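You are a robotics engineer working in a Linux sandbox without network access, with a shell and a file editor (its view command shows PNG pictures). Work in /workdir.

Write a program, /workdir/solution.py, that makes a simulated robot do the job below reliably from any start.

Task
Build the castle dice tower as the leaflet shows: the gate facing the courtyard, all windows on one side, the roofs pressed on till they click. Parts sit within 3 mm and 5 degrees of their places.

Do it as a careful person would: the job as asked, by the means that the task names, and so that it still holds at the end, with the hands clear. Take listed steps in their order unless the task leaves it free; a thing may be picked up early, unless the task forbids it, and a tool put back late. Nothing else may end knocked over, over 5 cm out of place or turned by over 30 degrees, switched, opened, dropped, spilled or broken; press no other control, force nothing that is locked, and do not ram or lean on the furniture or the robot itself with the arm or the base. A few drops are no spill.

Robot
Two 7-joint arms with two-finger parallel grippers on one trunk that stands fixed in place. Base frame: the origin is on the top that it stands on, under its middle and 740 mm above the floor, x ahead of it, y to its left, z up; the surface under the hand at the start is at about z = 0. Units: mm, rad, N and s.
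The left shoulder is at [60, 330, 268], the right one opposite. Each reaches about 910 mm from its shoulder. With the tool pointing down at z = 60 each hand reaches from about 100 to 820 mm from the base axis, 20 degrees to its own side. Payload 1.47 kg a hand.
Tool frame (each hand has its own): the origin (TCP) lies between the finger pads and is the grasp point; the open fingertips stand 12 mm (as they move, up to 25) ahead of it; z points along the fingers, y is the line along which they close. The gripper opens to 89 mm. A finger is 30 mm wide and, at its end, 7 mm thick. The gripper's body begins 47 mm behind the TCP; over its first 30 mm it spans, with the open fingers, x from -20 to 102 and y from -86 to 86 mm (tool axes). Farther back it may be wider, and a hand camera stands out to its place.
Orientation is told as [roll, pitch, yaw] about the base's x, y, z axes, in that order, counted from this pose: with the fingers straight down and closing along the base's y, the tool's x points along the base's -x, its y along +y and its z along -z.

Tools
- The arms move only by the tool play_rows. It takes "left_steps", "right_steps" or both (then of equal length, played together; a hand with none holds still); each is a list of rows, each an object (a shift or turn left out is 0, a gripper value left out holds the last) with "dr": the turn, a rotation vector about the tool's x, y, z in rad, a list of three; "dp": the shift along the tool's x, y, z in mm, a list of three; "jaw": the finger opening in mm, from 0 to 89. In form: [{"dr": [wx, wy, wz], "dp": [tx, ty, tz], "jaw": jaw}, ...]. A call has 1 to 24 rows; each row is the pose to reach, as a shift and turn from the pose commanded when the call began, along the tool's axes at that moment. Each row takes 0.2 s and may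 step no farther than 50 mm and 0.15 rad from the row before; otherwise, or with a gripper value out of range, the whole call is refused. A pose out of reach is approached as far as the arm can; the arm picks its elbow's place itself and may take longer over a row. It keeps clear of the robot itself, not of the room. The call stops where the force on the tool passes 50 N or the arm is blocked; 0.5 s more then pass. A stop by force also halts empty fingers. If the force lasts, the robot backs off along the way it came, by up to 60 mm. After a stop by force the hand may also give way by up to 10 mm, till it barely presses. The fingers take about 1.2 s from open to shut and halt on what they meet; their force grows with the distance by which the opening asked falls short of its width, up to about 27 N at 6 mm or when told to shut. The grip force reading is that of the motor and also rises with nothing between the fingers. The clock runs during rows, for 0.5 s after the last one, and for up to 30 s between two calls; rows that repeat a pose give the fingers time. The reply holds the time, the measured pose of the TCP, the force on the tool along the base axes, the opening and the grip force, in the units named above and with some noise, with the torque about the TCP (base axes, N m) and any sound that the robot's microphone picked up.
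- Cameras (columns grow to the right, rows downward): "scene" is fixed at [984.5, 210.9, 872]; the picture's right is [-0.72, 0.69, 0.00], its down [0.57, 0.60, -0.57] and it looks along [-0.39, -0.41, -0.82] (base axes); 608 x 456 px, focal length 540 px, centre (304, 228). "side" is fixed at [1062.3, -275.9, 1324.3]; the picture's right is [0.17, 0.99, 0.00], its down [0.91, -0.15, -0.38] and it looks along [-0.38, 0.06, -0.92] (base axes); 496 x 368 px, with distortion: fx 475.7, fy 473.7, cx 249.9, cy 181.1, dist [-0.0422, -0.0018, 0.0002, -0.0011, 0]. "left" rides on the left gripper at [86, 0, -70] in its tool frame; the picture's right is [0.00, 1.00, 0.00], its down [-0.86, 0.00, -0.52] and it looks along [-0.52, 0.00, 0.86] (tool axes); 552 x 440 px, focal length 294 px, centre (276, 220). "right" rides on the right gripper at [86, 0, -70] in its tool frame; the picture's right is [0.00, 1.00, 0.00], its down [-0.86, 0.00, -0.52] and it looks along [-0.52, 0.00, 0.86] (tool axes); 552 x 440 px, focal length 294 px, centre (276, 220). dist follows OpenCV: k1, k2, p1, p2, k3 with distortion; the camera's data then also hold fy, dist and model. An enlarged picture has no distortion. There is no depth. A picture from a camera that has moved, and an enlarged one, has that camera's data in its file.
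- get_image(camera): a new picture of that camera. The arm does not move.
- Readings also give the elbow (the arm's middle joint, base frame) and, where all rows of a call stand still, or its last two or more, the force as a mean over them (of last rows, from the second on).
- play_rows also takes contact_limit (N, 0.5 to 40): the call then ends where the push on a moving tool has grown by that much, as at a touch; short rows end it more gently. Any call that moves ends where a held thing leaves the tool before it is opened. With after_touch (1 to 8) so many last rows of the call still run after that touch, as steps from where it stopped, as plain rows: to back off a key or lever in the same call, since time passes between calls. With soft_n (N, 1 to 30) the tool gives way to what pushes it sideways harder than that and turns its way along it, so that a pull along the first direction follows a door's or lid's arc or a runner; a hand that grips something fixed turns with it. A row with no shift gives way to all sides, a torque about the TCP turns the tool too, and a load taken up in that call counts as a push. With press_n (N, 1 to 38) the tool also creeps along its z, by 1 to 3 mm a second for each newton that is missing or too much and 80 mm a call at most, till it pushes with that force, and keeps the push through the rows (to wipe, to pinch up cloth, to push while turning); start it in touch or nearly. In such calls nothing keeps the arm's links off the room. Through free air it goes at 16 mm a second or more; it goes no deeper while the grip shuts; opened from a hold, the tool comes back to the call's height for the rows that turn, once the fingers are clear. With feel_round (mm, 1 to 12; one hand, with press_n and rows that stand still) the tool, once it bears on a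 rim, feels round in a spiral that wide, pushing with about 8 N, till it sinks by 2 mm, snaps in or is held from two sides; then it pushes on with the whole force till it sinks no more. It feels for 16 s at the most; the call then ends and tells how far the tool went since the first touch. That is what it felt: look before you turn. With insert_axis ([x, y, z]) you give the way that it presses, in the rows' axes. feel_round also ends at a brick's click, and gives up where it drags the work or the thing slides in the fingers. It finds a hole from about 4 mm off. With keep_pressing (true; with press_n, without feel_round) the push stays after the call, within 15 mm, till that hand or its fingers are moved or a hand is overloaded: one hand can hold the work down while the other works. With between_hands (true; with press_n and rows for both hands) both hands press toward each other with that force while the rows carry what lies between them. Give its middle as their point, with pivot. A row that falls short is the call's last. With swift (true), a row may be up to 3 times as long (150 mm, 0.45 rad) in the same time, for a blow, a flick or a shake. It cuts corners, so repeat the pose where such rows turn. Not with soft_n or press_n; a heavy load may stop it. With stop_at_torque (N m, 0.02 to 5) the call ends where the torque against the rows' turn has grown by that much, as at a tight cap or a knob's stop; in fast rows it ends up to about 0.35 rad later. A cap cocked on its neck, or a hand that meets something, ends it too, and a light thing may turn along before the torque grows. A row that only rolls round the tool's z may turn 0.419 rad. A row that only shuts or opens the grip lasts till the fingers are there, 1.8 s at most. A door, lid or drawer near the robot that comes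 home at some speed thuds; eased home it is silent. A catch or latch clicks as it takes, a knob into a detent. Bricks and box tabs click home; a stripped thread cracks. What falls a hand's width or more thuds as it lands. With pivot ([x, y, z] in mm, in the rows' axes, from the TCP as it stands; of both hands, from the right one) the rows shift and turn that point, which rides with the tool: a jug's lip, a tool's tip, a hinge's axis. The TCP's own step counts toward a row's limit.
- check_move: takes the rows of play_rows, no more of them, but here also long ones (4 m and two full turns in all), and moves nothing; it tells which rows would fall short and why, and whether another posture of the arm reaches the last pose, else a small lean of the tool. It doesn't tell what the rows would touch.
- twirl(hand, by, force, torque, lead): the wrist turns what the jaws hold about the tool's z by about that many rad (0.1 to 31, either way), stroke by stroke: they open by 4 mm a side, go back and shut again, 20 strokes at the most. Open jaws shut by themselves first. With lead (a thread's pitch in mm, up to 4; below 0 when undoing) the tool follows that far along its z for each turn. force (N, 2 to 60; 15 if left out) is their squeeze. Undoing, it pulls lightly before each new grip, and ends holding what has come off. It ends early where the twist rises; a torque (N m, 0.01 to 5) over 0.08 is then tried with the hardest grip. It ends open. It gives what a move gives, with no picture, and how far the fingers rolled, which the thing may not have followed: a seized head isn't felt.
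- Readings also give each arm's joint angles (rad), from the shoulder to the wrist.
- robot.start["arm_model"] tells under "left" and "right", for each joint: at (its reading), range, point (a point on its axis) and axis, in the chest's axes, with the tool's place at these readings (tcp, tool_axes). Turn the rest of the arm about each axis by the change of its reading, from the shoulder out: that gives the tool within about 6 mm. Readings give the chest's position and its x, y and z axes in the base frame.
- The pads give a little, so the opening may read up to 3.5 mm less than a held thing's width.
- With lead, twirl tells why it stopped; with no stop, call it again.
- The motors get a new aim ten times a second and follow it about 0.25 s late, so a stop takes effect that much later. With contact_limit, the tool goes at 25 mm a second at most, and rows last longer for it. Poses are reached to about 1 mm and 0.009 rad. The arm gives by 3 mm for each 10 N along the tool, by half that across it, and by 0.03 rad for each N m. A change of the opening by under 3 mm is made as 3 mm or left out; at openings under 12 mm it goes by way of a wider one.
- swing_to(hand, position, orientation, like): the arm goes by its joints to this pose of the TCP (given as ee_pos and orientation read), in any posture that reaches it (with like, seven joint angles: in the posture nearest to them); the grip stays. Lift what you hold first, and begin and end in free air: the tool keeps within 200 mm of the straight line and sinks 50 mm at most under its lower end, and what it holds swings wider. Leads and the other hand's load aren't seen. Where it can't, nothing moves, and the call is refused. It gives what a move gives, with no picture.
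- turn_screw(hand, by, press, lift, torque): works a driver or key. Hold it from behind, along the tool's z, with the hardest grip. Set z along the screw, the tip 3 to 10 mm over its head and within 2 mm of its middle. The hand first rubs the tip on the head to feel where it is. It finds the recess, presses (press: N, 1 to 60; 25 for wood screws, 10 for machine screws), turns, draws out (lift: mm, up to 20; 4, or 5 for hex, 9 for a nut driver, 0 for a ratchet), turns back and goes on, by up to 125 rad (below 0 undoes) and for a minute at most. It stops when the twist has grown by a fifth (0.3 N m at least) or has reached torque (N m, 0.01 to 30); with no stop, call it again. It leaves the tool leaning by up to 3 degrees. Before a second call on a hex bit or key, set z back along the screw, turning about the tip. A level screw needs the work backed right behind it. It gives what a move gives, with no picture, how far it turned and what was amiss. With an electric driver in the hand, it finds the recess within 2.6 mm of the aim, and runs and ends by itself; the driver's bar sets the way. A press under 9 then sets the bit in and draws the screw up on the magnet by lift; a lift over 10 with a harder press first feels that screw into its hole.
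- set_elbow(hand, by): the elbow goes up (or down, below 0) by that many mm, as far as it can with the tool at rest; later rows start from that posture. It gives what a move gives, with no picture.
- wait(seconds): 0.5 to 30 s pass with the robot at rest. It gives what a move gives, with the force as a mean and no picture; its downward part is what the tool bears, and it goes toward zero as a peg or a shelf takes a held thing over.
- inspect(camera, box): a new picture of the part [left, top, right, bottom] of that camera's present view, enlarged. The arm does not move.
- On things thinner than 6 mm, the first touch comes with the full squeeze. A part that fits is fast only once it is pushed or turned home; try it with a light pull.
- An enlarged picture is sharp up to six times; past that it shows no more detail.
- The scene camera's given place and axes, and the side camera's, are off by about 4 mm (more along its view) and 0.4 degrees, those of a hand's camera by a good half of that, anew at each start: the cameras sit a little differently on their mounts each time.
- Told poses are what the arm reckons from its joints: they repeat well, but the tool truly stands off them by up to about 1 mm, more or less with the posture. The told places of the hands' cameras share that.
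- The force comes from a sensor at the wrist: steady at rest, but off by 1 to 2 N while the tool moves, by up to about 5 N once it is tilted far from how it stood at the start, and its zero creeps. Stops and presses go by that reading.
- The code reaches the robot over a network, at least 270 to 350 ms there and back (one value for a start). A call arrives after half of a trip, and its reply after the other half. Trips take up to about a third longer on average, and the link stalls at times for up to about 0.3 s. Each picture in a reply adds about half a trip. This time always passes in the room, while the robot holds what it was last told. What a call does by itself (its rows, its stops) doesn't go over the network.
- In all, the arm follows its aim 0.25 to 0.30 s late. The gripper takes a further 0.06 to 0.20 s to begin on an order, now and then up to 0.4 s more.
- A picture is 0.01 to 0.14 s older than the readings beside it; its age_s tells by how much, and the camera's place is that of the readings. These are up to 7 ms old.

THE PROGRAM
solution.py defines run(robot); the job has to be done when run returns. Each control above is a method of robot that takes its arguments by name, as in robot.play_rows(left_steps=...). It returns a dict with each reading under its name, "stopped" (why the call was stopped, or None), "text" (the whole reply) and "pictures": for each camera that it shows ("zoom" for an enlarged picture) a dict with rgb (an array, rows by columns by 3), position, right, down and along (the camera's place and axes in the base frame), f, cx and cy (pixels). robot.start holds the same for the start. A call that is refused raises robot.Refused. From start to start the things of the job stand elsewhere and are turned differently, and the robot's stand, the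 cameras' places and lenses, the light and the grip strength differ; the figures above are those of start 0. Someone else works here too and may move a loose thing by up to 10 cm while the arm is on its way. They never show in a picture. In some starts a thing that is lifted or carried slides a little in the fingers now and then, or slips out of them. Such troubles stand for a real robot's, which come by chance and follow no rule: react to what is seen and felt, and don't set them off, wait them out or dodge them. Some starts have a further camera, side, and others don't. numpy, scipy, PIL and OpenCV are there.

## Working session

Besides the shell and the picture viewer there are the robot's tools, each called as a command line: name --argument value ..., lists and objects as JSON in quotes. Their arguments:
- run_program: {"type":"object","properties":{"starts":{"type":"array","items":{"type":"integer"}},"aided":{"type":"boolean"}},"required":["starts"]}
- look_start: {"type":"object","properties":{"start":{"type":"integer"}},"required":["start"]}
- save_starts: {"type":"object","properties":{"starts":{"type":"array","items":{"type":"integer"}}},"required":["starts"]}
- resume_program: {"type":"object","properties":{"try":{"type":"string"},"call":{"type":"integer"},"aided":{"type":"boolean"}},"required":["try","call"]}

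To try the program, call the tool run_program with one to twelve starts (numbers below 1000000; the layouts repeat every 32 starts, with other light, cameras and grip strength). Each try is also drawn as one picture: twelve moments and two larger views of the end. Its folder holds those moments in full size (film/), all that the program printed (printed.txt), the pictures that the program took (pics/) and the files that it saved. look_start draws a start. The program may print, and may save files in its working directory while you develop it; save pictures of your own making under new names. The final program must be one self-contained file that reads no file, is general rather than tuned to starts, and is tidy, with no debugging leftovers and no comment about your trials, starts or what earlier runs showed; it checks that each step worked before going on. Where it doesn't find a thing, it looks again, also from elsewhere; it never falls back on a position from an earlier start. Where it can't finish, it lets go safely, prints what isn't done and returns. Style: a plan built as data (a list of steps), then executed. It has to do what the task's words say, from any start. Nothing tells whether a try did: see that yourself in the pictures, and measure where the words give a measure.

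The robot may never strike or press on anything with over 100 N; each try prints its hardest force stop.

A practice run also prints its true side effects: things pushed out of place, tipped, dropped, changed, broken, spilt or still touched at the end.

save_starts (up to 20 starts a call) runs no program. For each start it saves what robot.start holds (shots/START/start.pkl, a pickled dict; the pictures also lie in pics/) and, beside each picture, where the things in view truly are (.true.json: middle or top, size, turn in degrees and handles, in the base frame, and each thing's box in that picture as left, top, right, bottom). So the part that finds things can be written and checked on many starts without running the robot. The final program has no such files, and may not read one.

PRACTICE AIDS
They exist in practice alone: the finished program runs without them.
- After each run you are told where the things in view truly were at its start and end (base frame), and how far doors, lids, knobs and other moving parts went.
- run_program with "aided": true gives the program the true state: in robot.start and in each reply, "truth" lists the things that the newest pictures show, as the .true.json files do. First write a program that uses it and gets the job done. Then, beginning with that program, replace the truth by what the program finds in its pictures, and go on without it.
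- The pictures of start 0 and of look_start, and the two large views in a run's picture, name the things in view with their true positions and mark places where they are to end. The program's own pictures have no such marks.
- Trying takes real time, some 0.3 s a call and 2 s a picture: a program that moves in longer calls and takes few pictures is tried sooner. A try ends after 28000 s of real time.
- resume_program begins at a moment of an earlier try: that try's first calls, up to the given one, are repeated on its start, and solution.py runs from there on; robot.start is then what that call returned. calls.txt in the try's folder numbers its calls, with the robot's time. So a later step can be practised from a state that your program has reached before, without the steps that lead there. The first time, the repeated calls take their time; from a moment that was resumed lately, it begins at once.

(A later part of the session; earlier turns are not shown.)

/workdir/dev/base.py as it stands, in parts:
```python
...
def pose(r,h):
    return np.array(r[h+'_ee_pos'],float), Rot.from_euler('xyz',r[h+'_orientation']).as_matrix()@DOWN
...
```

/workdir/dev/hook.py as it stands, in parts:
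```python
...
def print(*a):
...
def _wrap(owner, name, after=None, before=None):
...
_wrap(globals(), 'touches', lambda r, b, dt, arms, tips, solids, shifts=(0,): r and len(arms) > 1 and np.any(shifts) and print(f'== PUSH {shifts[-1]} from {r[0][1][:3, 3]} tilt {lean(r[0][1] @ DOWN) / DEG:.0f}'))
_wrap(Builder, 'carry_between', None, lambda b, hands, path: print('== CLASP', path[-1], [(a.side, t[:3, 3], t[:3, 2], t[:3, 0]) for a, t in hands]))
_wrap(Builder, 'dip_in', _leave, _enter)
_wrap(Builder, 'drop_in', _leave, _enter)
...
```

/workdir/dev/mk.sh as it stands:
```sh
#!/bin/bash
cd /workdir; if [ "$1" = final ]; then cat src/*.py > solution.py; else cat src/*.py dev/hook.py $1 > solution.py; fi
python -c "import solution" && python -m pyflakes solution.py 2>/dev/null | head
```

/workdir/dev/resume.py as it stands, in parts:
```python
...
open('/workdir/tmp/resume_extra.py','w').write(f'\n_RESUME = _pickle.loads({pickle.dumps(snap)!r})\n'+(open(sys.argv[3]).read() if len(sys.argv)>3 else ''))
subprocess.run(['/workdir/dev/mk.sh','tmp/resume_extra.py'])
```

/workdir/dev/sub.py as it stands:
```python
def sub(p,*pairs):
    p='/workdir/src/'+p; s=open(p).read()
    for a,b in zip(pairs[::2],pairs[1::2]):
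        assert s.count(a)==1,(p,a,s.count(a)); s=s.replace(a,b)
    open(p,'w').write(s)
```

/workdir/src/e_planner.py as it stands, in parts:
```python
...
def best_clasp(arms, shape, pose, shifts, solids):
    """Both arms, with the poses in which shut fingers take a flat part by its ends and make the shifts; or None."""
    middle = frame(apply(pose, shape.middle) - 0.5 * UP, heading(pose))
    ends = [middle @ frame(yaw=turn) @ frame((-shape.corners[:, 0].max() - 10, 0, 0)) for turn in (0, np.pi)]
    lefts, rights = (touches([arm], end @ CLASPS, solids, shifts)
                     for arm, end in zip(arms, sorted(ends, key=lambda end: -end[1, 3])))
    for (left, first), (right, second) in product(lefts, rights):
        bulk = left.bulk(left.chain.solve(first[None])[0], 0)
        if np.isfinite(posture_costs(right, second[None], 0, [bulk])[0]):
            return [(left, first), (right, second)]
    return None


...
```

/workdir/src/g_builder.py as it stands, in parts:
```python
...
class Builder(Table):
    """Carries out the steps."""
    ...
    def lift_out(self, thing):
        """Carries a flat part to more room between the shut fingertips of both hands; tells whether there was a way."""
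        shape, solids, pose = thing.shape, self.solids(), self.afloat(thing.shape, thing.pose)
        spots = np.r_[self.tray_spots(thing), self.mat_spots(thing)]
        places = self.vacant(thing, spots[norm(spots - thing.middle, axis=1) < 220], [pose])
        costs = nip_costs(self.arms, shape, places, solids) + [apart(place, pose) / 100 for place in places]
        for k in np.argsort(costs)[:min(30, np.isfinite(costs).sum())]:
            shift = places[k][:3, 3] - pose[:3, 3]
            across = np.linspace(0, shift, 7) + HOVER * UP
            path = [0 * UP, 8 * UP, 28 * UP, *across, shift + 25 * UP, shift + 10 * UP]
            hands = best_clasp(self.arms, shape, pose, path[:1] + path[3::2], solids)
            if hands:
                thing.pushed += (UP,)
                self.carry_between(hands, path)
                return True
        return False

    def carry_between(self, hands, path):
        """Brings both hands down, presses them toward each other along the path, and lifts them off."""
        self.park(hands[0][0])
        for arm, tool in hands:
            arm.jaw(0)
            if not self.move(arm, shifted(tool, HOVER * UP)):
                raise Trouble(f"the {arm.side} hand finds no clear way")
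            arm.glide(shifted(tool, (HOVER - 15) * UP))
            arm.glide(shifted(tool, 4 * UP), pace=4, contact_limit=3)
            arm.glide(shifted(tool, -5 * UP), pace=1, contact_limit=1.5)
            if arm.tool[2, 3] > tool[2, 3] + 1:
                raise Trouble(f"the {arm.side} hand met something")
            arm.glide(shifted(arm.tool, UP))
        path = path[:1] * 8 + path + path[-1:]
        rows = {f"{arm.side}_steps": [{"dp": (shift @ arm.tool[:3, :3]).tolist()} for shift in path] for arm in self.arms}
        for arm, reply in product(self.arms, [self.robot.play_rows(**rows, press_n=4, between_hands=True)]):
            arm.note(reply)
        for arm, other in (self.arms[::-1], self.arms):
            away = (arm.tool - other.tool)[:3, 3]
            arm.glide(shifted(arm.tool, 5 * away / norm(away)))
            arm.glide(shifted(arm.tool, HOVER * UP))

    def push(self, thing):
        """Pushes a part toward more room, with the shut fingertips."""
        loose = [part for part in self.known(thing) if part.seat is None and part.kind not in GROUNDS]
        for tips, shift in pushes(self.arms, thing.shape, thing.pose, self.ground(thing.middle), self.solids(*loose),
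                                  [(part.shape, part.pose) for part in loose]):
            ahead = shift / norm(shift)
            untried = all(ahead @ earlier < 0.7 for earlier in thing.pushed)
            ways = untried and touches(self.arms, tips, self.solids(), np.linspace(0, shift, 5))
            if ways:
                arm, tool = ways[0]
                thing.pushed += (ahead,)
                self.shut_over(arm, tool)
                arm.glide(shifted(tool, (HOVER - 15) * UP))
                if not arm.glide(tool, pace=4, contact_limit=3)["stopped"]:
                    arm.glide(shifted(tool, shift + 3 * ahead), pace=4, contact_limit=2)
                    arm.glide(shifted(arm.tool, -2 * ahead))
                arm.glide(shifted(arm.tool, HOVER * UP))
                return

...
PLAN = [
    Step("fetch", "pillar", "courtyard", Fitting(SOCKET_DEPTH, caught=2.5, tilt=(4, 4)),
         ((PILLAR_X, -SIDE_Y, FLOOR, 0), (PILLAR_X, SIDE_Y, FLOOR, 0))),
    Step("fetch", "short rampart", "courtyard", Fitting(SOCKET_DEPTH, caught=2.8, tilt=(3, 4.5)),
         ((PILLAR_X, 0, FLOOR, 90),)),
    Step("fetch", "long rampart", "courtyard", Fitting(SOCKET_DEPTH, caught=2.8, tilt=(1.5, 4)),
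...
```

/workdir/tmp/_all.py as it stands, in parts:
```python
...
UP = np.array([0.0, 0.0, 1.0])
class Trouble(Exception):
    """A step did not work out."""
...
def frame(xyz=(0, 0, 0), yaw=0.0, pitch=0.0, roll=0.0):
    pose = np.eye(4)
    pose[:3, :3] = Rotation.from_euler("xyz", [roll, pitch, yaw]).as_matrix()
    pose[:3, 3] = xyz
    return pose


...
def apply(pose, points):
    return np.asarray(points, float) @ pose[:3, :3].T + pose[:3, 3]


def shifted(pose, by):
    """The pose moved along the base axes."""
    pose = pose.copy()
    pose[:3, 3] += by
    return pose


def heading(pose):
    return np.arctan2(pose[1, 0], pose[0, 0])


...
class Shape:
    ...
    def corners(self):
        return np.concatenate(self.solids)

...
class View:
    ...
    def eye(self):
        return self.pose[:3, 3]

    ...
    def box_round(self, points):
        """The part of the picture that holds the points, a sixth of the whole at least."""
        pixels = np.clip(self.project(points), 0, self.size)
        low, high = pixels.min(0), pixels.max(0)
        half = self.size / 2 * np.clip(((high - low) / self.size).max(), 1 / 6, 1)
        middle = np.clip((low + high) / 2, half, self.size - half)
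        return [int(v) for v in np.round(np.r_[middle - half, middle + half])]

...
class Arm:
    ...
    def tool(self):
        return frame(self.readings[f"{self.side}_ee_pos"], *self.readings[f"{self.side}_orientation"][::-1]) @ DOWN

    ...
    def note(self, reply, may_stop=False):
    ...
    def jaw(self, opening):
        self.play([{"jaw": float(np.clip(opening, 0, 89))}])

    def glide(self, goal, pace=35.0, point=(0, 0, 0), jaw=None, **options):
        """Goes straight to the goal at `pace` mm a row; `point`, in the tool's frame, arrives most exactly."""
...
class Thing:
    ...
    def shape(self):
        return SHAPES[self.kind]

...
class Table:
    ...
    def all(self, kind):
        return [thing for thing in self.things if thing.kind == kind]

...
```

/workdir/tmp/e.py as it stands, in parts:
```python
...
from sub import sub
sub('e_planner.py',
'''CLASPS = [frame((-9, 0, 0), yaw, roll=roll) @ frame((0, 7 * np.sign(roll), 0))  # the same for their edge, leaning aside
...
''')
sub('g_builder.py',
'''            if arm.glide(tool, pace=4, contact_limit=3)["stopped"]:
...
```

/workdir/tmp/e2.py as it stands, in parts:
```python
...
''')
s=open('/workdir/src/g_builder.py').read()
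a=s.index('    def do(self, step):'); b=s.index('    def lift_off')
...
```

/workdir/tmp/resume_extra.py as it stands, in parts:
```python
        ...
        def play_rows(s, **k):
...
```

resume_program --try "034_start150" --call 122

```text
start 150: the program ran to its end; ended at 345 s after 28 calls; force stops 0; side effects: none; picture: runs/037_start150/film.png
truly, at the start (base frame, mm): castle courtyard middle [522.0, -186.0, 7.0], turned 170.0 degrees; grey gatehouse middle [497.0, -435.0, 34.0], turned 84.0 degrees; beige storey middle [605.0, -566.0, 28.0], turned 84.0 degrees; purple storey middle [616.0, -447.0, 28.0], turned 84.0 degrees; battlement crown middle [485.0, -554.0, 24.0], turned 84.0 degrees; long rampart middle [650.0, 45.0, 21.0], turned 87.0 degrees; long rampart middle [595.0, 48.0, 21.0], turned 87.0 degrees; short rampart middle [657.0, 165.0, 21.0], turned 177.0 degrees; corner pillar middle [462.0, 6.0, 26.0], turned 87.0 degrees; red pennant middle [470.0, 131.0, 30.0], turned 87.0 degrees; corner pillar middle [465.0, 61.0, 26.0], turned 87.0 degrees; yellow pennant middle [473.0, 196.0, 30.0], turned 87.0 degrees; blue turret roof middle [530.0, 7.0, 17.0], turned 87.0 degrees; blue turret roof middle [508.0, 73.0, 11.0], turned 159.0 degrees; blue turret roof middle [577.0, 141.0, 11.0], turned 166.0 degrees; blue turret roof middle [540.0, 172.0, 17.0], turned 87.0 degrees
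truly, at the end (base frame, mm): castle courtyard middle [522.0, -185.0, 7.0], turned 170.0 degrees; grey gatehouse middle [497.0, -435.0, 34.0], turned 84.0 degrees; beige storey middle [605.0, -566.0, 28.0], turned 84.0 degrees; purple storey middle [616.0, -447.0, 28.0], turned 84.0 degrees; battlement crown middle [485.0, -554.0, 24.0], turned 84.0 degrees; long rampart middle [626.0, 160.0, 7.0], turned 88.0 degrees; long rampart middle [509.0, -147.0, 25.0], turned -10.0 degrees; short rampart middle [442.0, -171.0, 25.0], turned -10.0 degrees; corner pillar middle [436.0, -207.0, 30.0], turned 171.0 degrees; red pennant middle [469.0, 132.0, 29.0], turned 87.0 degrees; corner pillar middle [448.0, -135.0, 30.0], turned 80.0 degrees; yellow pennant middle [473.0, 197.0, 29.0], turned 87.0 degrees; blue turret roof middle [530.0, 7.0, 17.0], turned 87.0 degrees; blue turret roof middle [507.0, 73.0, 11.0], turned 159.0 degrees; blue turret roof middle [576.0, 141.0, 11.0], turned 166.0 degrees; blue turret roof middle [539.0, 172.0, 17.0], turned 87.0 degrees
peak MB 164 cpu 3
```

```bash
cd /workdir && cat > tmp/cs.sh <<'EOF'
grep -v "is_gone\|travel\|park" runs/$1/dev.txt | cut -c1-250; python - <<EOF2
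import cv2,numpy as np
ims=[cv2.resize(cv2.imread(f'/workdir/runs/$1/c{i}.png'),(360,300)) for i in (0,1,2,4)]
cv2.imwrite('/workdir/tmp/a.png',np.hstack(ims))
EOF2
EOF
bash tmp/cs.sh 037_start150
```

```text
   snapshot 122
== long rampart NO WAY w0 from [656.11  38.79   6.44] h88.4 l90.0 (1s)
== CLASP [-46.01 121.94  10.  ] [('left', array([674.93, 105.05,  30.16]), array([ 0.,  0., -1.]), array([0.03, 1.  , 0.  ])), ('right', array([673.96, -19.47,  34.86]), array([ 0.48, -0.01, -0.88]), array([ 0.88, -0.02,  0.48]))]
    #124 t296 l play_ jaw<carry_between n1  p[329.6 499.4 329.8] F[0.1 0.  0. ] o0.0  
    #125 t300 l swing move<carry_between n1  p[675.1 104.9  85. ] F[-0.1  0.  -0.3] o0.0  
    #126 t302 l play_ carry_between<_carry_test n3  p[674.7 104.6  70.2] F[ 0.1  0.1 -0.1] o0.0  
    #127 t305 l play_ carry_between<_carry_test n11 {'contact_limit': 3} p[674.7 104.9  34.2] F[ 0.2  0.  -0.1] o0.0  
    #128 t307 l play_ carry_between<_carry_test n11 {'contact_limit': 1.5} p[674.6 104.7  28.1] F[-0.3  0.2  0.3] o0.0  stopped in row 9 (left hand): the force on the tool changed by as much as was asked; the c
    #129 t309 l play_ carry_between<_carry_test n3  p[674.7 104.7  29.1] F[ 0.   0.  -0.2] o0.0  
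    #130 t311 r play_ jaw<carry_between n1  p[ 330.1 -500.1  330.2] F[ 0.4 -0.7  0.7] o0.0  
    #131 t315 r swing move<carry_between n1  p[674.  -20.4 119.8] F[0.6 0.4 1. ] o0.0  
    #132 t317 r play_ move<carry_between n3  p[673.4 -18.4  90.3] F[0.7 0.6 1. ] o0.0  
    #133 t319 r play_ carry_between<_carry_test n3  p[674.5 -19.7  74.5] F[0.2 0.5 0.7] o0.0  
    #134 t322 r play_ carry_between<_carry_test n11 {'contact_limit': 3} p[673.4 -19.4  38.9] F[0.5 0.4 0.9] o0.0  
    #135 t325 r play_ carry_between<_carry_test n11 {'contact_limit': 1.5} p[673.8 -19.5  32.5] F[0.3 0.5 1.4] o0.0  stopped in row 9 (right hand): the force on the tool changed by as much as was asked; the 
    #136 t326 r play_ carry_between<_carry_test n3  p[673.9 -19.5  33.5] F[0.3 0.5 0.9] o0.0  
    #138 t329 l play_ play_rows<carry_between n9 {'press_n': 4} p[675.9 101.9  29. ] F[-0.6  4.3  0.7] o0.0  
    [675.9, 101.9, 29.0] [674.4, -16.7, 32.9] [-0.6, 4.3, 0.7] [-0.4, -3.8, 2.1] None
    #140 t332 l play_ play_rows<carry_between n4 {'press_n': 4} p[675.2 101.4  56.2] F[ 0.2  3.9 -0.4] o0.0  
    [675.2, 101.4, 56.2] [674.0, -17.0, 60.0] [0.2, 3.9, -0.4] [0.9, -3.3, 0.7] None
    #142 t334 l play_ play_rows<carry_between n5 {'press_n': 4} p[652.  163.   83.6] F[ 0.   2.5 -0.1] o0.0  
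    [652.0, 163.0, 83.6] [650.9, 44.2, 87.9] [0.0, 2.5, -0.1] [0.6, -2.0, 1.0] None
    #144 t337 l play_ play_rows<carry_between n7 {'press_n': 4} p[628.7 219.7  38.9] F[ 0.1  0.  -0.2] o0.0  
    [628.7, 219.7, 38.9] [626.8, 109.6, 43.5] [0.1, 0.0, -0.2] [0.6, 0.6, 0.8] None
    #146 t339 r play_ carry_between<_carry_test n3  p[627.1 108.7  43.2] F[0.4 0.2 0.4] o0.0  
    #147 t341 r play_ carry_between<_carry_test n4  p[625.2 107.1  92. ] F[-1.8 -2.6 -4.8] o0.0  
    #148 t343 l play_ carry_between<_carry_test n3  p[629.8 214.1  39.4] F[3.4 1.9 2.1] o0.0  
    #149 t344 l play_ carry_between<_carry_test n4  p[628.5 214.7  92.3] F[-0.1  1.8 -0.9] o0.0  
peak MB 164 cpu 3
```

View /workdir/tmp/a.png

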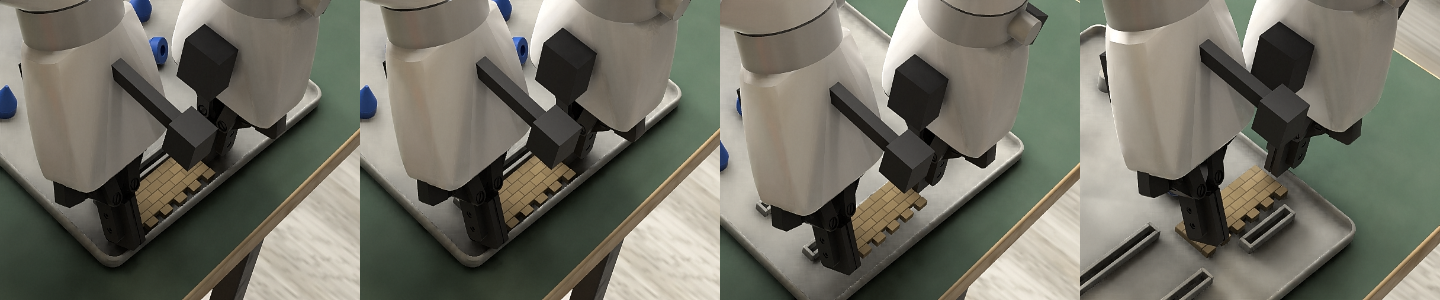

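```bash
cd /workdir && python - <<'EOF'
import sys; sys.path.insert(0,'/workdir/dev')
from sub import sub
s=open('/workdir/src/g_builder.py').read()
i=s.index('        path = path[:1] * 8 + path'); j=s.index('    def push(self, thing):')
s=s[:i]+'''        if not self.shift_both(along, [(0 * UP, depth) for depth in range(1, 8)], contact_limit=3):
            raise Trouble("the hands felt nothing between them")
        letting_go = [(path[-1], 2), (path[-1], -4), (path[-1], -4), (path[-1] + 45 * UP, -4)]
        self.shift_both(along, [(shift, 2) for shift in path[:1] + path] + letting_go)

    def shift_both(self, along, steps, **options):
        """Plays steps of a shift for both hands and a way toward each other; tells whether a touch ended them."""
        rows = {}
        for arm, other in (self.arms, self.arms[::-1]):
            inward = along * np.sign(along @ (other.tool - arm.tool)[:3, 3])
            rows[f"{arm.side}_steps"] = [{"dp": ((shift + depth * inward) @ arm.tool[:3, :3]).tolist()}
                                         for shift, depth in steps]
        reply = self.robot.play_rows(**rows, **options)
        return all([arm.note(reply, may_stop=bool(options))["stopped"] for arm in self.arms])

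'''+s[j:]
open('/workdir/src/g_builder.py','w').write(s)
sub('g_builder.py','self.carry_between(hands, path)','self.carry_between(hands, pose[:3, 0], path)',
'def carry_between(self, hands, path):','def carry_between(self, hands, along, path):',
'"""Brings both hands down, presses them toward each other along the path, and lifts them off."""','"""Brings both hands down to the ground, and takes what lies between them along the path."""')
s=open('dev/hook.py').read()
s=s.replace("lambda b, hands, path: print('== CLASP'","lambda b, hands, along, path: print('== CLASP'")
s=s.replace("_wrap(Builder, 'dip_in', _leave, _enter)","""_wrap(Builder, 'shift_both', lambda r, b, dt, t, *a, **k: print('      both', *[(x.tool[:3, 3], x.force) for x in t.arms]))
_wrap(Builder, 'dip_in', _leave, _enter)""")
open('dev/hook.py','w').write(s)
EOF
cat > tmp/xc.py <<'EOF'

def _shot(b, name):
    p = (b.arms[0].tool + b.arms[1].tool)[:3, 3] / 2
    pic = b.robot.inspect(camera='scene', box=b.scene.box_round(np.array([p + d for d in product((-70, 70), (-70, 70), (-20, 70))])))['pictures']['zoom']
    cv2.imwrite(name + '.png', pic['rgb'][..., ::-1])


_both = Builder.shift_both


def _both_test(self, along, steps, **options):
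    if options:
        return _both(self, along, steps, **options)
    last = (0, 0)
    for name, (a, b) in zip((0, 1, 2, 4), ((0, 2), (2, 5), (5, 14), (14, 24))):
        part = steps[a:b]
        _both(self, along, [(s - last[0], d - last[1]) for s, d in part])
        last = part[-1]
        _shot(self, f'c{name}')
    raise SystemError('done')


Builder.shift_both = _both_test
_run2 = run


def run(robot):
    try:
        _run2(robot)
    except SystemError:
        pass
EOF
python dev/resume.py 034_start150 122 tmp/xc.py
```

```text
(no output)
```

resume_program --try "034_start150" --call 122

```text
start 150: the program ran to its end; ended at 338 s after 24 calls; force stops 0; side effects: none; picture: runs/038_start150/film.png
truly, at the start (base frame, mm): castle courtyard middle [522.0, -186.0, 7.0], turned 170.0 degrees; grey gatehouse middle [497.0, -435.0, 34.0], turned 84.0 degrees; beige storey middle [605.0, -566.0, 28.0], turned 84.0 degrees; purple storey middle [616.0, -447.0, 28.0], turned 84.0 degrees; battlement crown middle [485.0, -554.0, 24.0], turned 84.0 degrees; long rampart middle [650.0, 45.0, 21.0], turned 87.0 degrees; long rampart middle [595.0, 48.0, 21.0], turned 87.0 degrees; short rampart middle [657.0, 165.0, 21.0], turned 177.0 degrees; corner pillar middle [462.0, 6.0, 26.0], turned 87.0 degrees; red pennant middle [470.0, 131.0, 30.0], turned 87.0 degrees; corner pillar middle [465.0, 61.0, 26.0], turned 87.0 degrees; yellow pennant middle [473.0, 196.0, 30.0], turned 87.0 degrees; blue turret roof middle [530.0, 7.0, 17.0], turned 87.0 degrees; blue turret roof middle [508.0, 73.0, 11.0], turned 159.0 degrees; blue turret roof middle [577.0, 141.0, 11.0], turned 166.0 degrees; blue turret roof middle [540.0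, 172.0, 17.0], turned 87.0 degrees
truly, at the end (base frame, mm): castle courtyard middle [522.0, -185.0, 7.0], turned 170.0 degrees; grey gatehouse middle [497.0, -435.0, 34.0], turned 84.0 degrees; beige storey middle [605.0, -566.0, 28.0], turned 84.0 degrees; purple storey middle [616.0, -447.0, 28.0], turned 84.0 degrees; battlement crown middle [485.0, -554.0, 24.0], turned 84.0 degrees; long rampart middle [626.0, 161.0, 7.0], turned 87.0 degrees; long rampart middle [509.0, -147.0, 25.0], turned -10.0 degrees; short rampart middle [442.0, -171.0, 25.0], turned -10.0 degrees; corner pillar middle [436.0, -207.0, 30.0], turned 171.0 degrees; red pennant middle [469.0, 132.0, 29.0], turned 87.0 degrees; corner pillar middle [448.0, -135.0, 30.0], turned 80.0 degrees; yellow pennant middle [473.0, 197.0, 29.0], turned 87.0 degrees; blue turret roof middle [530.0, 7.0, 17.0], turned 87.0 degrees; blue turret roof middle [507.0, 73.0, 11.0], turned 159.0 degrees; blue turret roof middle [576.0, 141.0, 11.0], turned 166.0 degrees; blue turret roof middle [539.0, 172.0, 17.0], turned 87.0 degrees
peak MB 164 cpu 3
```

```bash
cd /workdir && bash tmp/cs.sh 038_start150 | tail -16
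```

```text
    #132 t316 r play_ move<carry_between n3  p[674.1 -19.3  90.3] F[0.5 0.4 1.1] o0.0  
    #133 t318 r play_ carry_between<lift_out n3  p[673.4 -19.1  74.8] F[0.7 0.6 1. ] o0.0  
    #134 t321 r play_ carry_between<lift_out n12 {'contact_limit': 3} p[673.8 -19.4  38.4] F[0.4 0.5 0.9] o0.0  
    #135 t324 r play_ carry_between<lift_out n11 {'contact_limit': 1.5} p[673.7 -19.3  32.6] F[0.7 0.3 1.3] o0.0  stopped in row 8 (right hand): the force on the tool changed by as much as was asked; the 
    #136 t325 r play_ carry_between<lift_out n3  p[673.4 -19.2  33.4] F[0.5 0.6 1.1] o0.0  
    #137 t327 l play_ shift_both<_both_test n7 {'contact_limit': 3} p[675.7 102.4  29. ] F[0.1 0.6 0. ] o0.0  stopped in row 6 (right hand): the force on the tool changed by as much as was asked; the 
      both (array([675.7, 102.4,  29. ]), array([0.1, 0.6, 0. ])) (array([674.2, -16.9,  33. ]), array([ 0.5, -0.3,  1. ]))
    #138 t329 l play_ shift_both<_both_test n2  p[675.4 102.2  29. ] F[0.  2.9 0.4] o0.0  
      both (array([675.4, 102.2,  29. ]), array([0. , 2.9, 0.4])) (array([674.3, -16.7,  32.9]), array([ 0.7, -2.3,  1.2]))
    #140 t331 l play_ shift_both<_both_test n3  p[674.8 102.1  81.9] F[ 0.   3.  -0.4] o0.0  
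      both (array([674.8, 102.1,  81.9]), array([ 0. ,  3. , -0.4])) (array([674.1, -17. ,  87.1]), array([ 0.4, -2. ,  0.5]))
    #142 t334 l play_ shift_both<_both_test n9  p[629.6 224.3  38.6] F[-0.1  3.2 -0.1] o0.0  
      both (array([629.6, 224.3,  38.6]), array([-0.1,  3.2, -0.1])) (array([627.9, 105.7,  43.6]), array([ 0.6, -2.8,  1.1]))
    #144 t337 l play_ shift_both<_both_test n3  p[629.7 228.3  82.9] F[ 0.  -0.1 -0.2] o0.0  
      both (array([629.7, 228.3,  82.9]), array([ 0. , -0.1, -0.2])) (array([627.6, 100. ,  87.3]), array([0.7, 1. , 0.6]))
peak MB 164 cpu 3
```

View /workdir/tmp/a.png

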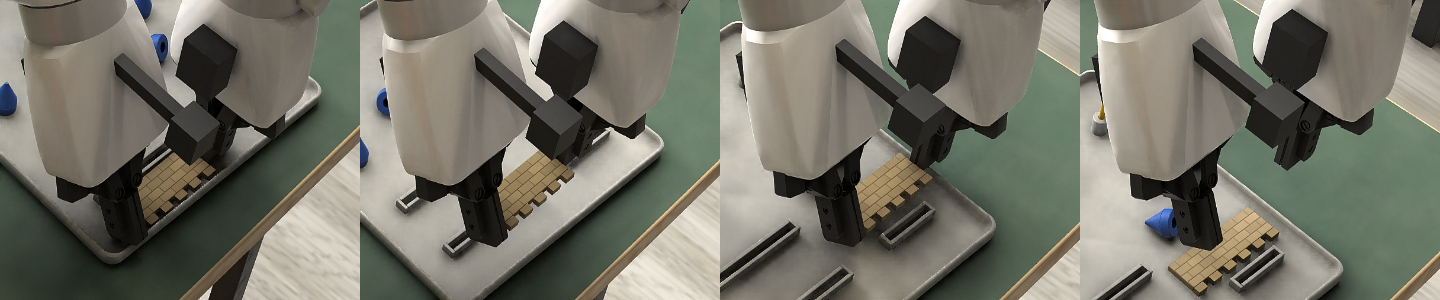

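```bash
cd /workdir && python - <<'EOF'
import sys; sys.path.insert(0,'/workdir/dev')
from sub import sub
sub('g_builder.py','''[(path[-1], 2), (path[-1], -4), (path[-1], -4), (path[-1] + 45 * UP, -4)]
        self.shift_both(along, [(shift, 2) for shift in path[:1] + path] + letting_go)''',
'''[(path[-1], 3), (path[-1], -4), (path[-1], -4), (path[-1] + 45 * UP, -4)]
        self.shift_both(along, [(shift, 3) for shift in path[:1] + path] + letting_go)''')
sub('e_planner.py','''    middle = frame(apply(pose, shape.middle) - 0.5 * UP, heading(pose))
    ends = [middle @ frame(yaw=turn) @ frame((-shape.corners[:, 0].max() - 10, 0, 0)) for turn in (0, np.pi)]
''','''    reach = (shape.corners[:, 0].max() + 10) * np.eye(3)[0]
    ends = [frame(apply(pose, shape.middle + side * reach) - 0.5 * UP, heading(pose) + (side > 0) * np.pi)
            for side in (-1, 1)]
''')
EOF
cat > tmp/xa.py <<'EOF'

# ---- practice: let parts fall after the lift, to exercise the recovery
_take = Builder.take
_rng = np.random.default_rng()


def _dropping(table, thing, way, **k):
    _take(table, thing, way, **k)
    if thing.kind in _DROPS and thing.seat is None and not hasattr(thing, 'dropped') and not any(a.load for a in table.arms if a is not way.arm):
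        _DROPS.remove(thing.kind)
        arm, thing.dropped = way.arm, True
        arm.glide(shifted(arm.tool, 20 * UP))
        out = thing.pose[:3, 1] * np.sign(thing.pose[:3, 1] @ (thing.pose - table.all('white tray')[0].pose)[:3, 3])
        out *= _rng.choice([1, 1, 1, -1])
        tool = arm.tool.copy()
        tool[:3, :3] = Rotation.from_rotvec(np.cross(UP, out) * _rng.uniform(0.05, 0.2)).as_matrix() @ tool[:3, :3]
        arm.glide(shifted(tool, out * _rng.uniform(5, 12) + _rng.uniform(-10, 25) * UP))
        arm.jaw(arm.opening + 25)


Builder.take = _dropping
_DROPS = ['short rampart', 'long rampart', 'long rampart']
PLAN[:] = [s for s in PLAN if s.kind in ('pillar', 'short rampart', 'long rampart')]
EOF
dev/mk.sh tmp/xa.py
```

```text
(no output)
```

run_program --starts '[2,36,150,161,174,155,8,10]'

```text
start 2: the program ran to its end; ended at 1072 s after 430 calls; force stops 0; side effects: none; picture: runs/039_start2/film.png
truly, at the start (base frame, mm): castle courtyard middle [519.0, -167.0, 7.0], turned 155.0 degrees; grey gatehouse middle [491.0, -446.0, 34.0], turned 94.0 degrees; beige storey middle [620.0, -557.0, 28.0], turned 94.0 degrees; purple storey middle [610.0, -437.0, 28.0], turned 94.0 degrees; battlement crown middle [500.0, -566.0, 24.0], turned 94.0 degrees; long rampart middle [650.0, 50.0, 21.0], turned 90.0 degrees; long rampart middle [595.0, 50.0, 21.0], turned 90.0 degrees; short rampart middle [650.0, 170.0, 21.0], turned 180.0 degrees; corner pillar middle [465.0, 0.0, 26.0], turned 90.0 degrees; red pennant middle [465.0, 125.0, 30.0], turned 90.0 degrees; corner pillar middle [465.0, 55.0, 26.0], turned 90.0 degrees; yellow pennant middle [465.0, 190.0, 30.0], turned 90.0 degrees; blue turret roof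 middle [533.0, 5.0, 17.0], turned 90.0 degrees; blue turret roof middle [559.0, 73.0, 11.0], turned 76.0 degrees; blue turret roof middle [533.0, 115.0, 17.0], turned 90.0 degrees; blue turret roof middle [533.0, 170.0, 17.0], turned 90.0 degrees
truly, at the end (base frame, mm): castle courtyard middle [519.0, -167.0, 7.0], turned 155.0 degrees; grey gatehouse middle [491.0, -446.0, 34.0], turned 94.0 degrees; beige storey middle [620.0, -557.0, 28.0], turned 94.0 degrees; purple storey middle [610.0, -437.0, 28.0], turned 94.0 degrees; battlement crown middle [500.0, -566.0, 24.0], turned 94.0 degrees; long rampart middle [487.0, -192.0, 25.0], turned -25.0 degrees; long rampart middle [517.0, -127.0, 25.0], turned 155.0 degrees; short rampart middle [445.0, -134.0, 25.0], turned -25.0 degrees; corner pillar middle [460.0, -101.0, 30.0], turned 65.0 degrees; red pennant middle [464.0, 127.0, 29.0], turned 90.0 degrees; corner pillar middle [430.0, -166.0, 30.0], turned 65.0 degrees; yellow pennant middle [464.0, 192.0, 29.0], turned 90.0 degrees; blue turret roof middle [531.0, 5.0, 17.0], turned 90.0 degrees; blue turret roof middle [556.0, 74.0, 11.0], turned 97.0 degrees; blue turret roof middle [532.0, 115.0, 17.0], turned 90.0 degrees; blue turret roof middle [532.0, 170.0, 17.0], turned 90.0 degrees
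fetch: the short rampart slipped out of the fingers
fetch: the long rampart slipped out of the fingers
fetch: no grip suited the long rampart where it lay
fetch: no grip suited the long rampart where it lay
fetch: the long rampart is not where it was
fetch: the left hand met something
fetch: the fingers did not get hold of the long rampart
fetch: no grip suited the long rampart where it lay
fetch: the long rampart slipped out of the fingers
fetch: no grip suited the long rampart where it lay
fetch: no grip suited the long rampart where it lay
The castle is built.
peak MB 325 cpu 305

start 36: the program ran to its end; ended at 7010 s after 1951 calls; force stops 0; side effects: none; picture: runs/039_start36/film.png
truly, at the start (base frame, mm): castle courtyard middle [587.0, -203.0, 7.0], turned -86.0 degrees; grey gatehouse middle [485.0, -433.0, 34.0], turned 90.0 degrees; beige storey middle [606.0, -552.0, 28.0], turned 90.0 degrees; purple storey middle [605.0, -432.0, 28.0], turned 90.0 degrees; battlement crown middle [486.0, -553.0, 24.0], turned 90.0 degrees; long rampart middle [650.0, 50.0, 21.0], turned 90.0 degrees; long rampart middle [595.0, 50.0, 21.0], turned 90.0 degrees; short rampart middle [650.0, 170.0, 21.0], turned 180.0 degrees; corner pillar middle [465.0, 0.0, 26.0], turned 90.0 degrees; red pennant middle [465.0, 125.0, 30.0], turned 90.0 degrees; corner pillar middle [465.0, 55.0, 26.0], turned 90.0 degrees; yellow pennant middle [465.0, 190.0, 30.0], turned 90.0 degrees; blue turret roof middle [533.0, 5.0, 17.0], turned 90.0 degrees; blue turret roof middle [529.0, 68.0, 11.0], turned -70.0 degrees; blue turret roof middle [604.0, 137.0, 11.0], turned 90.0 degrees; blue turret roof middle [533.0, 170.0, 17.0], turned 90.0 degrees
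truly, at the end (base frame, mm): castle courtyard middle [587.0, -203.0, 7.0], turned -86.0 degrees; grey gatehouse middle [485.0, -433.0, 34.0], turned 90.0 degrees; beige storey middle [606.0, -552.0, 28.0], turned 90.0 degrees; purple storey middle [605.0, -432.0, 28.0], turned 90.0 degrees; battlement crown middle [486.0, -553.0, 24.0], turned 90.0 degrees; long rampart middle [650.0, 50.0, 21.0], turned 90.0 degrees; long rampart middle [595.0, 50.0, 21.0], turned 90.0 degrees; short rampart middle [650.0, 170.0, 21.0], turned 180.0 degrees; corner pillar middle [629.0, -281.0, 30.0], turned 5.0 degrees; red pennant middle [465.0, 125.0, 30.0], turned 90.0 degrees; corner pillar middle [555.0, -320.0, 18.0], turned 8.0 degrees; yellow pennant middle [465.0, 190.0, 30.0], turned 90.0 degrees; blue turret roof middle [533.0, 5.0, 17.0], turned 90.0 degrees; blue turret roof middle [527.0, 67.0, 11.0], turned -94.0 degrees; blue turret roof middle [606.0, 137.0, 11.0], turned 65.0 degrees; blue turret roof middle [533.0, 170.0, 17.0], turned 90.0 degrees
fetch: the pillar slipped out of the fingers
seek: the pillar cannot be found
fetch: the pillar cannot be found
seek: the pillar cannot be found
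fetch: the pillar cannot be found
seek: the pillar cannot be found
fetch: the pillar cannot be found
seek: the pillar cannot be found
fetch: the pillar cannot be found
seek: the pillar cannot be found
fetch: no grip suited the pillar where it lay
seek: the pillar cannot be found
fetch: the pillar cannot be found
seek: the pillar cannot be found
fetch: the pillar cannot be found
seek: the pillar cannot be found
fetch: the pillar cannot be found
seek: the pillar cannot be found
fetch: the pillar cannot be found
seek: the pillar cannot be found
fetch: the pillar cannot be found
seek: the pillar cannot be found
fetch: the pillar cannot be found
seek: the pillar cannot be found
Not done: fetch pillar, fetch short rampart, fetch long rampart
peak MB 908 cpu 5038

start 150: the program ran to its end; ended at 662 s after 280 calls; force stops 0; side effects: none; picture: runs/039_start150/film.png
truly, at the start (base frame, mm): castle courtyard middle [522.0, -186.0, 7.0], turned 170.0 degrees; grey gatehouse middle [497.0, -435.0, 34.0], turned 84.0 degrees; beige storey middle [605.0, -566.0, 28.0], turned 84.0 degrees; purple storey middle [616.0, -447.0, 28.0], turned 84.0 degrees; battlement crown middle [485.0, -554.0, 24.0], turned 84.0 degrees; long rampart middle [650.0, 45.0, 21.0], turned 87.0 degrees; long rampart middle [595.0, 48.0, 21.0], turned 87.0 degrees; short rampart middle [657.0, 165.0, 21.0], turned 177.0 degrees; corner pillar middle [462.0, 6.0, 26.0], turned 87.0 degrees; red pennant middle [470.0, 131.0, 30.0], turned 87.0 degrees; corner pillar middle [465.0, 61.0, 26.0], turned 87.0 degrees; yellow pennant middle [473.0, 196.0, 30.0], turned 87.0 degrees; blue turret roof middle [530.0, 7.0, 17.0], turned 87.0 degrees; blue turret roof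 middle [508.0, 73.0, 11.0], turned 159.0 degrees; blue turret roof middle [577.0, 141.0, 11.0], turned 166.0 degrees; blue turret roof middle [540.0, 172.0, 17.0], turned 87.0 degrees
truly, at the end (base frame, mm): castle courtyard middle [522.0, -186.0, 7.0], turned 170.0 degrees; grey gatehouse middle [497.0, -435.0, 34.0], turned 84.0 degrees; beige storey middle [605.0, -566.0, 28.0], turned 84.0 degrees; purple storey middle [616.0, -447.0, 28.0], turned 84.0 degrees; battlement crown middle [485.0, -554.0, 24.0], turned 84.0 degrees; long rampart middle [497.0, -218.0, 25.0], turned 170.0 degrees; long rampart middle [510.0, -147.0, 25.0], turned -10.0 degrees; short rampart middle [442.0, -172.0, 25.0], turned -10.0 degrees; corner pillar middle [436.0, -207.0, 30.0], turned 170.0 degrees; red pennant middle [469.0, 131.0, 29.0], turned 87.0 degrees; corner pillar middle [448.0, -137.0, 30.0], turned 80.0 degrees; yellow pennant middle [473.0, 196.0, 29.0], turned 87.0 degrees; blue turret roof middle [530.0, 7.0, 17.0], turned 87.0 degrees; blue turret roof middle [507.0, 72.0, 11.0], turned 159.0 degrees; blue turret roof middle [576.0, 140.0, 11.0], turned 166.0 degrees; blue turret roof middle [540.0, 171.0, 17.0], turned 87.0 degrees
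fetch: the short rampart slipped out of the fingers
fetch: the long rampart slipped out of the fingers
fetch: the long rampart slipped out of the fingers
fetch: no grip suited the long rampart where it lay
fetch: no grip suited the long rampart where it lay
The castle is built.
peak MB 337 cpu 142

start 161: the program ran to its end; ended at 535 s after 230 calls; force stops 0; side effects: none; picture: runs/039_start161/film.png
truly, at the start (base frame, mm): castle courtyard middle [461.0, -43.0, 7.0], turned 71.0 degrees; grey gatehouse middle [591.0, -241.0, 34.0], turned 131.0 degrees; beige storey middle [760.0, -254.0, 28.0], turned 131.0 degrees; purple storey middle [682.0, -163.0, 28.0], turned 131.0 degrees; battlement crown middle [669.0, -332.0, 24.0], turned 131.0 degrees; long rampart middle [354.0, 206.0, 21.0], turned 130.0 degrees; long rampart middle [312.0, 171.0, 21.0], turned 130.0 degrees; short rampart middle [277.0, 298.0, 21.0], turned -140.0 degrees; corner pillar middle [245.0, 48.0, 26.0], turned 130.0 degrees; red pennant middle [164.0, 144.0, 30.0], turned 130.0 degrees; corner pillar middle [210.0, 90.0, 26.0], turned 130.0 degrees; yellow pennant middle [122.0, 194.0, 30.0], turned 130.0 degrees; blue turret roof middle [294.0, 96.0, 17.0], turned 130.0 degrees; blue turret roof middle [258.0, 138.0, 17.0], turned 130.0 degrees; blue turret roof middle [206.0, 173.0, 11.0], turned 69.0 degrees; blue turret roof middle [187.0, 222.0, 17.0], turned 130.0 degrees
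truly, at the end (base frame, mm): castle courtyard middle [461.0, -42.0, 7.0], turned 71.0 degrees; grey gatehouse middle [591.0, -241.0, 34.0], turned 131.0 degrees; beige storey middle [760.0, -254.0, 28.0], turned 131.0 degrees; purple storey middle [682.0, -163.0, 28.0], turned 131.0 degrees; battlement crown middle [669.0, -332.0, 24.0], turned 131.0 degrees; long rampart middle [433.0, -13.0, 25.0], turned 71.0 degrees; long rampart middle [502.0, -36.0, 25.0], turned -109.0 degrees; short rampart middle [488.0, 34.0, 25.0], turned 71.0 degrees; corner pillar middle [522.0, 22.0, 30.0], turned -20.0 degrees; red pennant middle [167.0, 147.0, 30.0], turned 128.0 degrees; corner pillar middle [454.0, 46.0, 30.0], turned -19.0 degrees; yellow pennant middle [125.0, 196.0, 29.0], turned 130.0 degrees; blue turret roof middle [297.0, 98.0, 17.0], turned 130.0 degrees; blue turret roof middle [261.0, 140.0, 17.0], turned 130.0 degrees; blue turret roof middle [207.0, 175.0, 11.0], turned 93.0 degrees; blue turret roof middle [190.0, 224.0, 17.0], turned 130.0 degrees
fetch: the short rampart slipped out of the fingers
fetch: no grip suited the short rampart where it lay
fetch: the long rampart slipped out of the fingers
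fetch: the long rampart slipped out of the fingers
The castle is built.
peak MB 296 cpu 118

start 174: the program ran to its end; ended at 645 s after 269 calls; force stops 0; side effects: none; picture: runs/039_start174/film.png
truly, at the start (base frame, mm): castle courtyard middle [444.0, -89.0, 7.0], turned 51.0 degrees; grey gatehouse middle [565.0, -225.0, 34.0], turned 135.0 degrees; beige storey middle [735.0, -224.0, 28.0], turned 135.0 degrees; purple storey middle [650.0, -139.0, 28.0], turned 135.0 degrees; battlement crown middle [651.0, -309.0, 24.0], turned 135.0 degrees; long rampart middle [354.0, 212.0, 21.0], turned 135.0 degrees; long rampart middle [315.0, 173.0, 21.0], turned 135.0 degrees; short rampart middle [269.0, 297.0, 21.0], turned -135.0 degrees; corner pillar middle [258.0, 46.0, 26.0], turned 135.0 degrees; red pennant middle [169.0, 135.0, 30.0], turned 135.0 degrees; corner pillar middle [219.0, 85.0, 26.0], turned 135.0 degrees; yellow pennant middle [123.0, 181.0, 30.0], turned 135.0 degrees; blue turret roof middle [303.0, 98.0, 17.0], turned 135.0 degrees; blue turret roof middle [285.0, 156.0, 11.0], turned -45.0 degrees; blue turret roof middle [221.0, 145.0, 11.0], turned -153.0 degrees; blue turret roof middle [186.0, 214.0, 17.0], turned 135.0 degrees
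truly, at the end (base frame, mm): castle courtyard middle [444.0, -90.0, 7.0], turned 51.0 degrees; grey gatehouse middle [565.0, -225.0, 34.0], turned 135.0 degrees; beige storey middle [735.0, -224.0, 28.0], turned 135.0 degrees; purple storey middle [650.0, -139.0, 28.0], turned 135.0 degrees; battlement crown middle [651.0, -309.0, 24.0], turned 135.0 degrees; long rampart middle [484.0, -98.0, 25.0], turned 51.0 degrees; long rampart middle [428.0, -52.0, 25.0], turned 51.0 degrees; short rampart middle [495.0, -27.0, 25.0], turned 51.0 degrees; corner pillar middle [467.0, -4.0, 30.0], turned 141.0 degrees; red pennant middle [168.0, 134.0, 29.0], turned 135.0 degrees; corner pillar middle [523.0, -49.0, 30.0], turned 140.0 degrees; yellow pennant middle [122.0, 180.0, 29.0], turned 135.0 degrees; blue turret roof middle [302.0, 97.0, 17.0], turned 135.0 degrees; blue turret roof middle [283.0, 154.0, 11.0], turned -69.0 degrees; blue turret roof middle [221.0, 142.0, 11.0], turned -129.0 degrees; blue turret roof middle [185.0, 213.0, 17.0], turned 135.0 degrees
fetch: the short rampart slipped out of the fingers
fetch: the long rampart slipped out of the fingers
fetch: no grip suited the long rampart where it lay
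fetch: the long rampart slipped out of the fingers
fetch: no grip suited the long rampart where it lay
The castle is built.
peak MB 378 cpu 151

start 155: the program ran to its end; ended at 590 s after 253 calls; force stops 0; side effects: none; picture: runs/039_start155/film.png
truly, at the start (base frame, mm): castle courtyard middle [529.0, -181.0, 7.0], turned -100.0 degrees; grey gatehouse middle [485.0, -409.0, 34.0], turned 93.0 degrees; beige storey middle [610.0, -524.0, 28.0], turned 93.0 degrees; purple storey middle [605.0, -404.0, 28.0], turned 93.0 degrees; battlement crown middle [491.0, -529.0, 24.0], turned 93.0 degrees; long rampart middle [648.0, 46.0, 21.0], turned 82.0 degrees; long rampart middle [593.0, 54.0, 21.0], turned 82.0 degrees; short rampart middle [665.0, 165.0, 21.0], turned 172.0 degrees; corner pillar middle [458.0, 22.0, 26.0], turned 82.0 degrees; red pennant middle [475.0, 147.0, 30.0], turned 82.0 degrees; corner pillar middle [465.0, 77.0, 26.0], turned 82.0 degrees; yellow pennant middle [485.0, 211.0, 30.0], turned 82.0 degrees; blue turret roof middle [526.0, 18.0, 17.0], turned 82.0 degrees; blue turret roof middle [557.0, 103.0, 11.0], turned 95.0 degrees; blue turret roof middle [582.0, 147.0, 11.0], turned 159.0 degrees; blue turret roof middle [549.0, 181.0, 17.0], turned 82.0 degrees
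truly, at the end (base frame, mm): castle courtyard middle [529.0, -181.0, 7.0], turned -100.0 degrees; grey gatehouse middle [485.0, -409.0, 34.0], turned 93.0 degrees; beige storey middle [610.0, -524.0, 28.0], turned 93.0 degrees; purple storey middle [605.0, -404.0, 28.0], turned 93.0 degrees; battlement crown middle [491.0, -529.0, 24.0], turned 93.0 degrees; long rampart middle [490.0, -193.0, 25.0], turned 80.0 degrees; long rampart middle [561.0, -206.0, 25.0], turned 80.0 degrees; short rampart middle [516.0, -261.0, 25.0], turned -100.0 degrees; corner pillar middle [551.0, -267.0, 30.0], turned -10.0 degrees; red pennant middle [477.0, 146.0, 29.0], turned 82.0 degrees; corner pillar middle [479.0, -255.0, 30.0], turned 80.0 degrees; yellow pennant middle [486.0, 211.0, 29.0], turned 82.0 degrees; blue turret roof middle [527.0, 17.0, 17.0], turned 82.0 degrees; blue turret roof middle [560.0, 102.0, 11.0], turned 71.0 degrees; blue turret roof middle [582.0, 145.0, 11.0], turned -176.0 degrees; blue turret roof middle [550.0, 180.0, 17.0], turned 82.0 degrees
fetch: the short rampart slipped out of the fingers
fetch: the long rampart slipped out of the fingers
fetch: the long rampart slipped out of the fingers
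fetch: no grip suited the long rampart where it lay
fetch: no grip suited the long rampart where it lay
The castle is built.
peak MB 326 cpu 119

start 8: the program ran to its end; ended at 3391 s after 899 calls; force stops 0; side effects: none; picture: runs/039_start8/film.png
truly, at the start (base frame, mm): castle courtyard middle [573.0, -191.0, 7.0], turned -123.0 degrees; grey gatehouse middle [492.0, -432.0, 34.0], turned 92.0 degrees; beige storey middle [616.0, -547.0, 28.0], turned 92.0 degrees; purple storey middle [612.0, -427.0, 28.0], turned 92.0 degrees; battlement crown middle [496.0, -552.0, 24.0], turned 92.0 degrees; long rampart middle [650.0, 50.0, 21.0], turned 90.0 degrees; long rampart middle [595.0, 50.0, 21.0], turned 90.0 degrees; short rampart middle [650.0, 170.0, 21.0], turned 180.0 degrees; corner pillar middle [465.0, 0.0, 26.0], turned 90.0 degrees; red pennant middle [465.0, 125.0, 30.0], turned 90.0 degrees; corner pillar middle [465.0, 55.0, 26.0], turned 90.0 degrees; yellow pennant middle [465.0, 190.0, 30.0], turned 90.0 degrees; blue turret roof middle [533.0, 5.0, 17.0], turned 90.0 degrees; blue turret roof middle [543.0, 77.0, 11.0], turned 20.0 degrees; blue turret roof middle [533.0, 115.0, 17.0], turned 90.0 degrees; blue turret roof middle [533.0, 170.0, 17.0], turned 90.0 degrees
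truly, at the end (base frame, mm): castle courtyard middle [572.0, -191.0, 7.0], turned -123.0 degrees; grey gatehouse middle [492.0, -432.0, 34.0], turned 92.0 degrees; beige storey middle [616.0, -547.0, 28.0], turned 92.0 degrees; purple storey middle [612.0, -427.0, 28.0], turned 92.0 degrees; battlement crown middle [496.0, -552.0, 24.0], turned 92.0 degrees; long rampart middle [650.0, 50.0, 21.0], turned 90.0 degrees; long rampart middle [609.0, 54.0, 11.0], turned 85.0 degrees; short rampart middle [528.0, -258.0, 25.0], turned -123.0 degrees; corner pillar middle [558.0, -278.0, 30.0], turned 57.0 degrees; red pennant middle [465.0, 126.0, 30.0], turned 90.0 degrees; corner pillar middle [476.0, -225.0, 19.0], turned 57.0 degrees; yellow pennant middle [465.0, 191.0, 30.0], turned 90.0 degrees; blue turret roof middle [533.0, 5.0, 17.0], turned 90.0 degrees; blue turret roof middle [543.0, 76.0, 11.0], turned -4.0 degrees; blue turret roof middle [533.0, 115.0, 17.0], turned 90.0 degrees; blue turret roof middle [533.0, 170.0, 17.0], turned 90.0 degrees
fetch: the short rampart slipped out of the fingers
fetch: the long rampart slipped out of the fingers
check: a pillar has left its seat
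fetch: no grip suited the pillar where it lay
fetch: no grip suited the pillar where it lay
fetch: no grip suited the pillar where it lay
seek: the pillar cannot be found
fetch: no grip suited the pillar where it lay
fetch: no grip suited the pillar where it lay
seek: the pillar cannot be found
fetch: no grip suited the pillar where it lay
fetch: no grip suited the pillar where it lay
fetch: no grip suited the pillar where it lay
fetch: no grip suited the pillar where it lay
seek: the pillar cannot be found
fetch: no grip suited the pillar where it lay
seek: the pillar cannot be found
fetch: the pillar cannot be found
fetch: no grip suited the pillar where it lay
seek: the pillar cannot be found
Not done: fetch pillar, fetch long rampart
peak MB 486 cpu 2862

start 10: the program ran to its end; ended at 811 s after 356 calls; force stops 0; side effects: none; picture: runs/039_start10/film.png
truly, at the start (base frame, mm): castle courtyard middle [544.0, -186.0, 7.0], turned -162.0 degrees; grey gatehouse middle [492.0, -460.0, 34.0], turned 96.0 degrees; beige storey middle [624.0, -566.0, 28.0], turned 96.0 degrees; purple storey middle [612.0, -447.0, 28.0], turned 96.0 degrees; battlement crown middle [505.0, -579.0, 24.0], turned 96.0 degrees; long rampart middle [656.0, 59.0, 21.0], turned 88.0 degrees; long rampart middle [601.0, 61.0, 21.0], turned 88.0 degrees; short rampart middle [661.0, 179.0, 21.0], turned 178.0 degrees; corner pillar middle [469.0, 17.0, 26.0], turned 88.0 degrees; red pennant middle [474.0, 142.0, 30.0], turned 88.0 degrees; corner pillar middle [471.0, 72.0, 26.0], turned 88.0 degrees; yellow pennant middle [477.0, 207.0, 30.0], turned 88.0 degrees; blue turret roof middle [537.0, 19.0, 17.0], turned 88.0 degrees; blue turret roof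 middle [535.0, 71.0, 11.0], turned 74.0 degrees; blue turret roof middle [527.0, 138.0, 11.0], turned 44.0 degrees; blue turret roof middle [544.0, 184.0, 17.0], turned 88.0 degrees
truly, at the end (base frame, mm): castle courtyard middle [544.0, -186.0, 7.0], turned -162.0 degrees; grey gatehouse middle [492.0, -460.0, 34.0], turned 96.0 degrees; beige storey middle [624.0, -566.0, 28.0], turned 96.0 degrees; purple storey middle [612.0, -447.0, 28.0], turned 96.0 degrees; battlement crown middle [505.0, -579.0, 24.0], turned 96.0 degrees; long rampart middle [538.0, -226.0, 25.0], turned 18.0 degrees; long rampart middle [515.0, -158.0, 25.0], turned -162.0 degrees; short rampart middle [467.0, -211.0, 25.0], turned 18.0 degrees; corner pillar middle [478.0, -245.0, 30.0], turned -71.0 degrees; red pennant middle [474.0, 142.0, 29.0], turned 88.0 degrees; corner pillar middle [456.0, -177.0, 30.0], turned 107.0 degrees; yellow pennant middle [476.0, 207.0, 29.0], turned 88.0 degrees; blue turret roof middle [536.0, 19.0, 17.0], turned 88.0 degrees; blue turret roof middle [536.0, 71.0, 11.0], turned 50.0 degrees; blue turret roof middle [526.0, 139.0, 11.0], turned 68.0 degrees; blue turret roof middle [543.0, 184.0, 17.0], turned 88.0 degrees
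fetch: the short rampart slipped out of the fingers
fetch: the long rampart slipped out of the fingers
check: a pillar has left its seat
fetch: the fingers did not get hold of the long rampart
fetch: the long rampart slipped out of the fingers
fetch: no grip suited the long rampart where it lay
The castle is built.
peak MB 321 cpu 169
```

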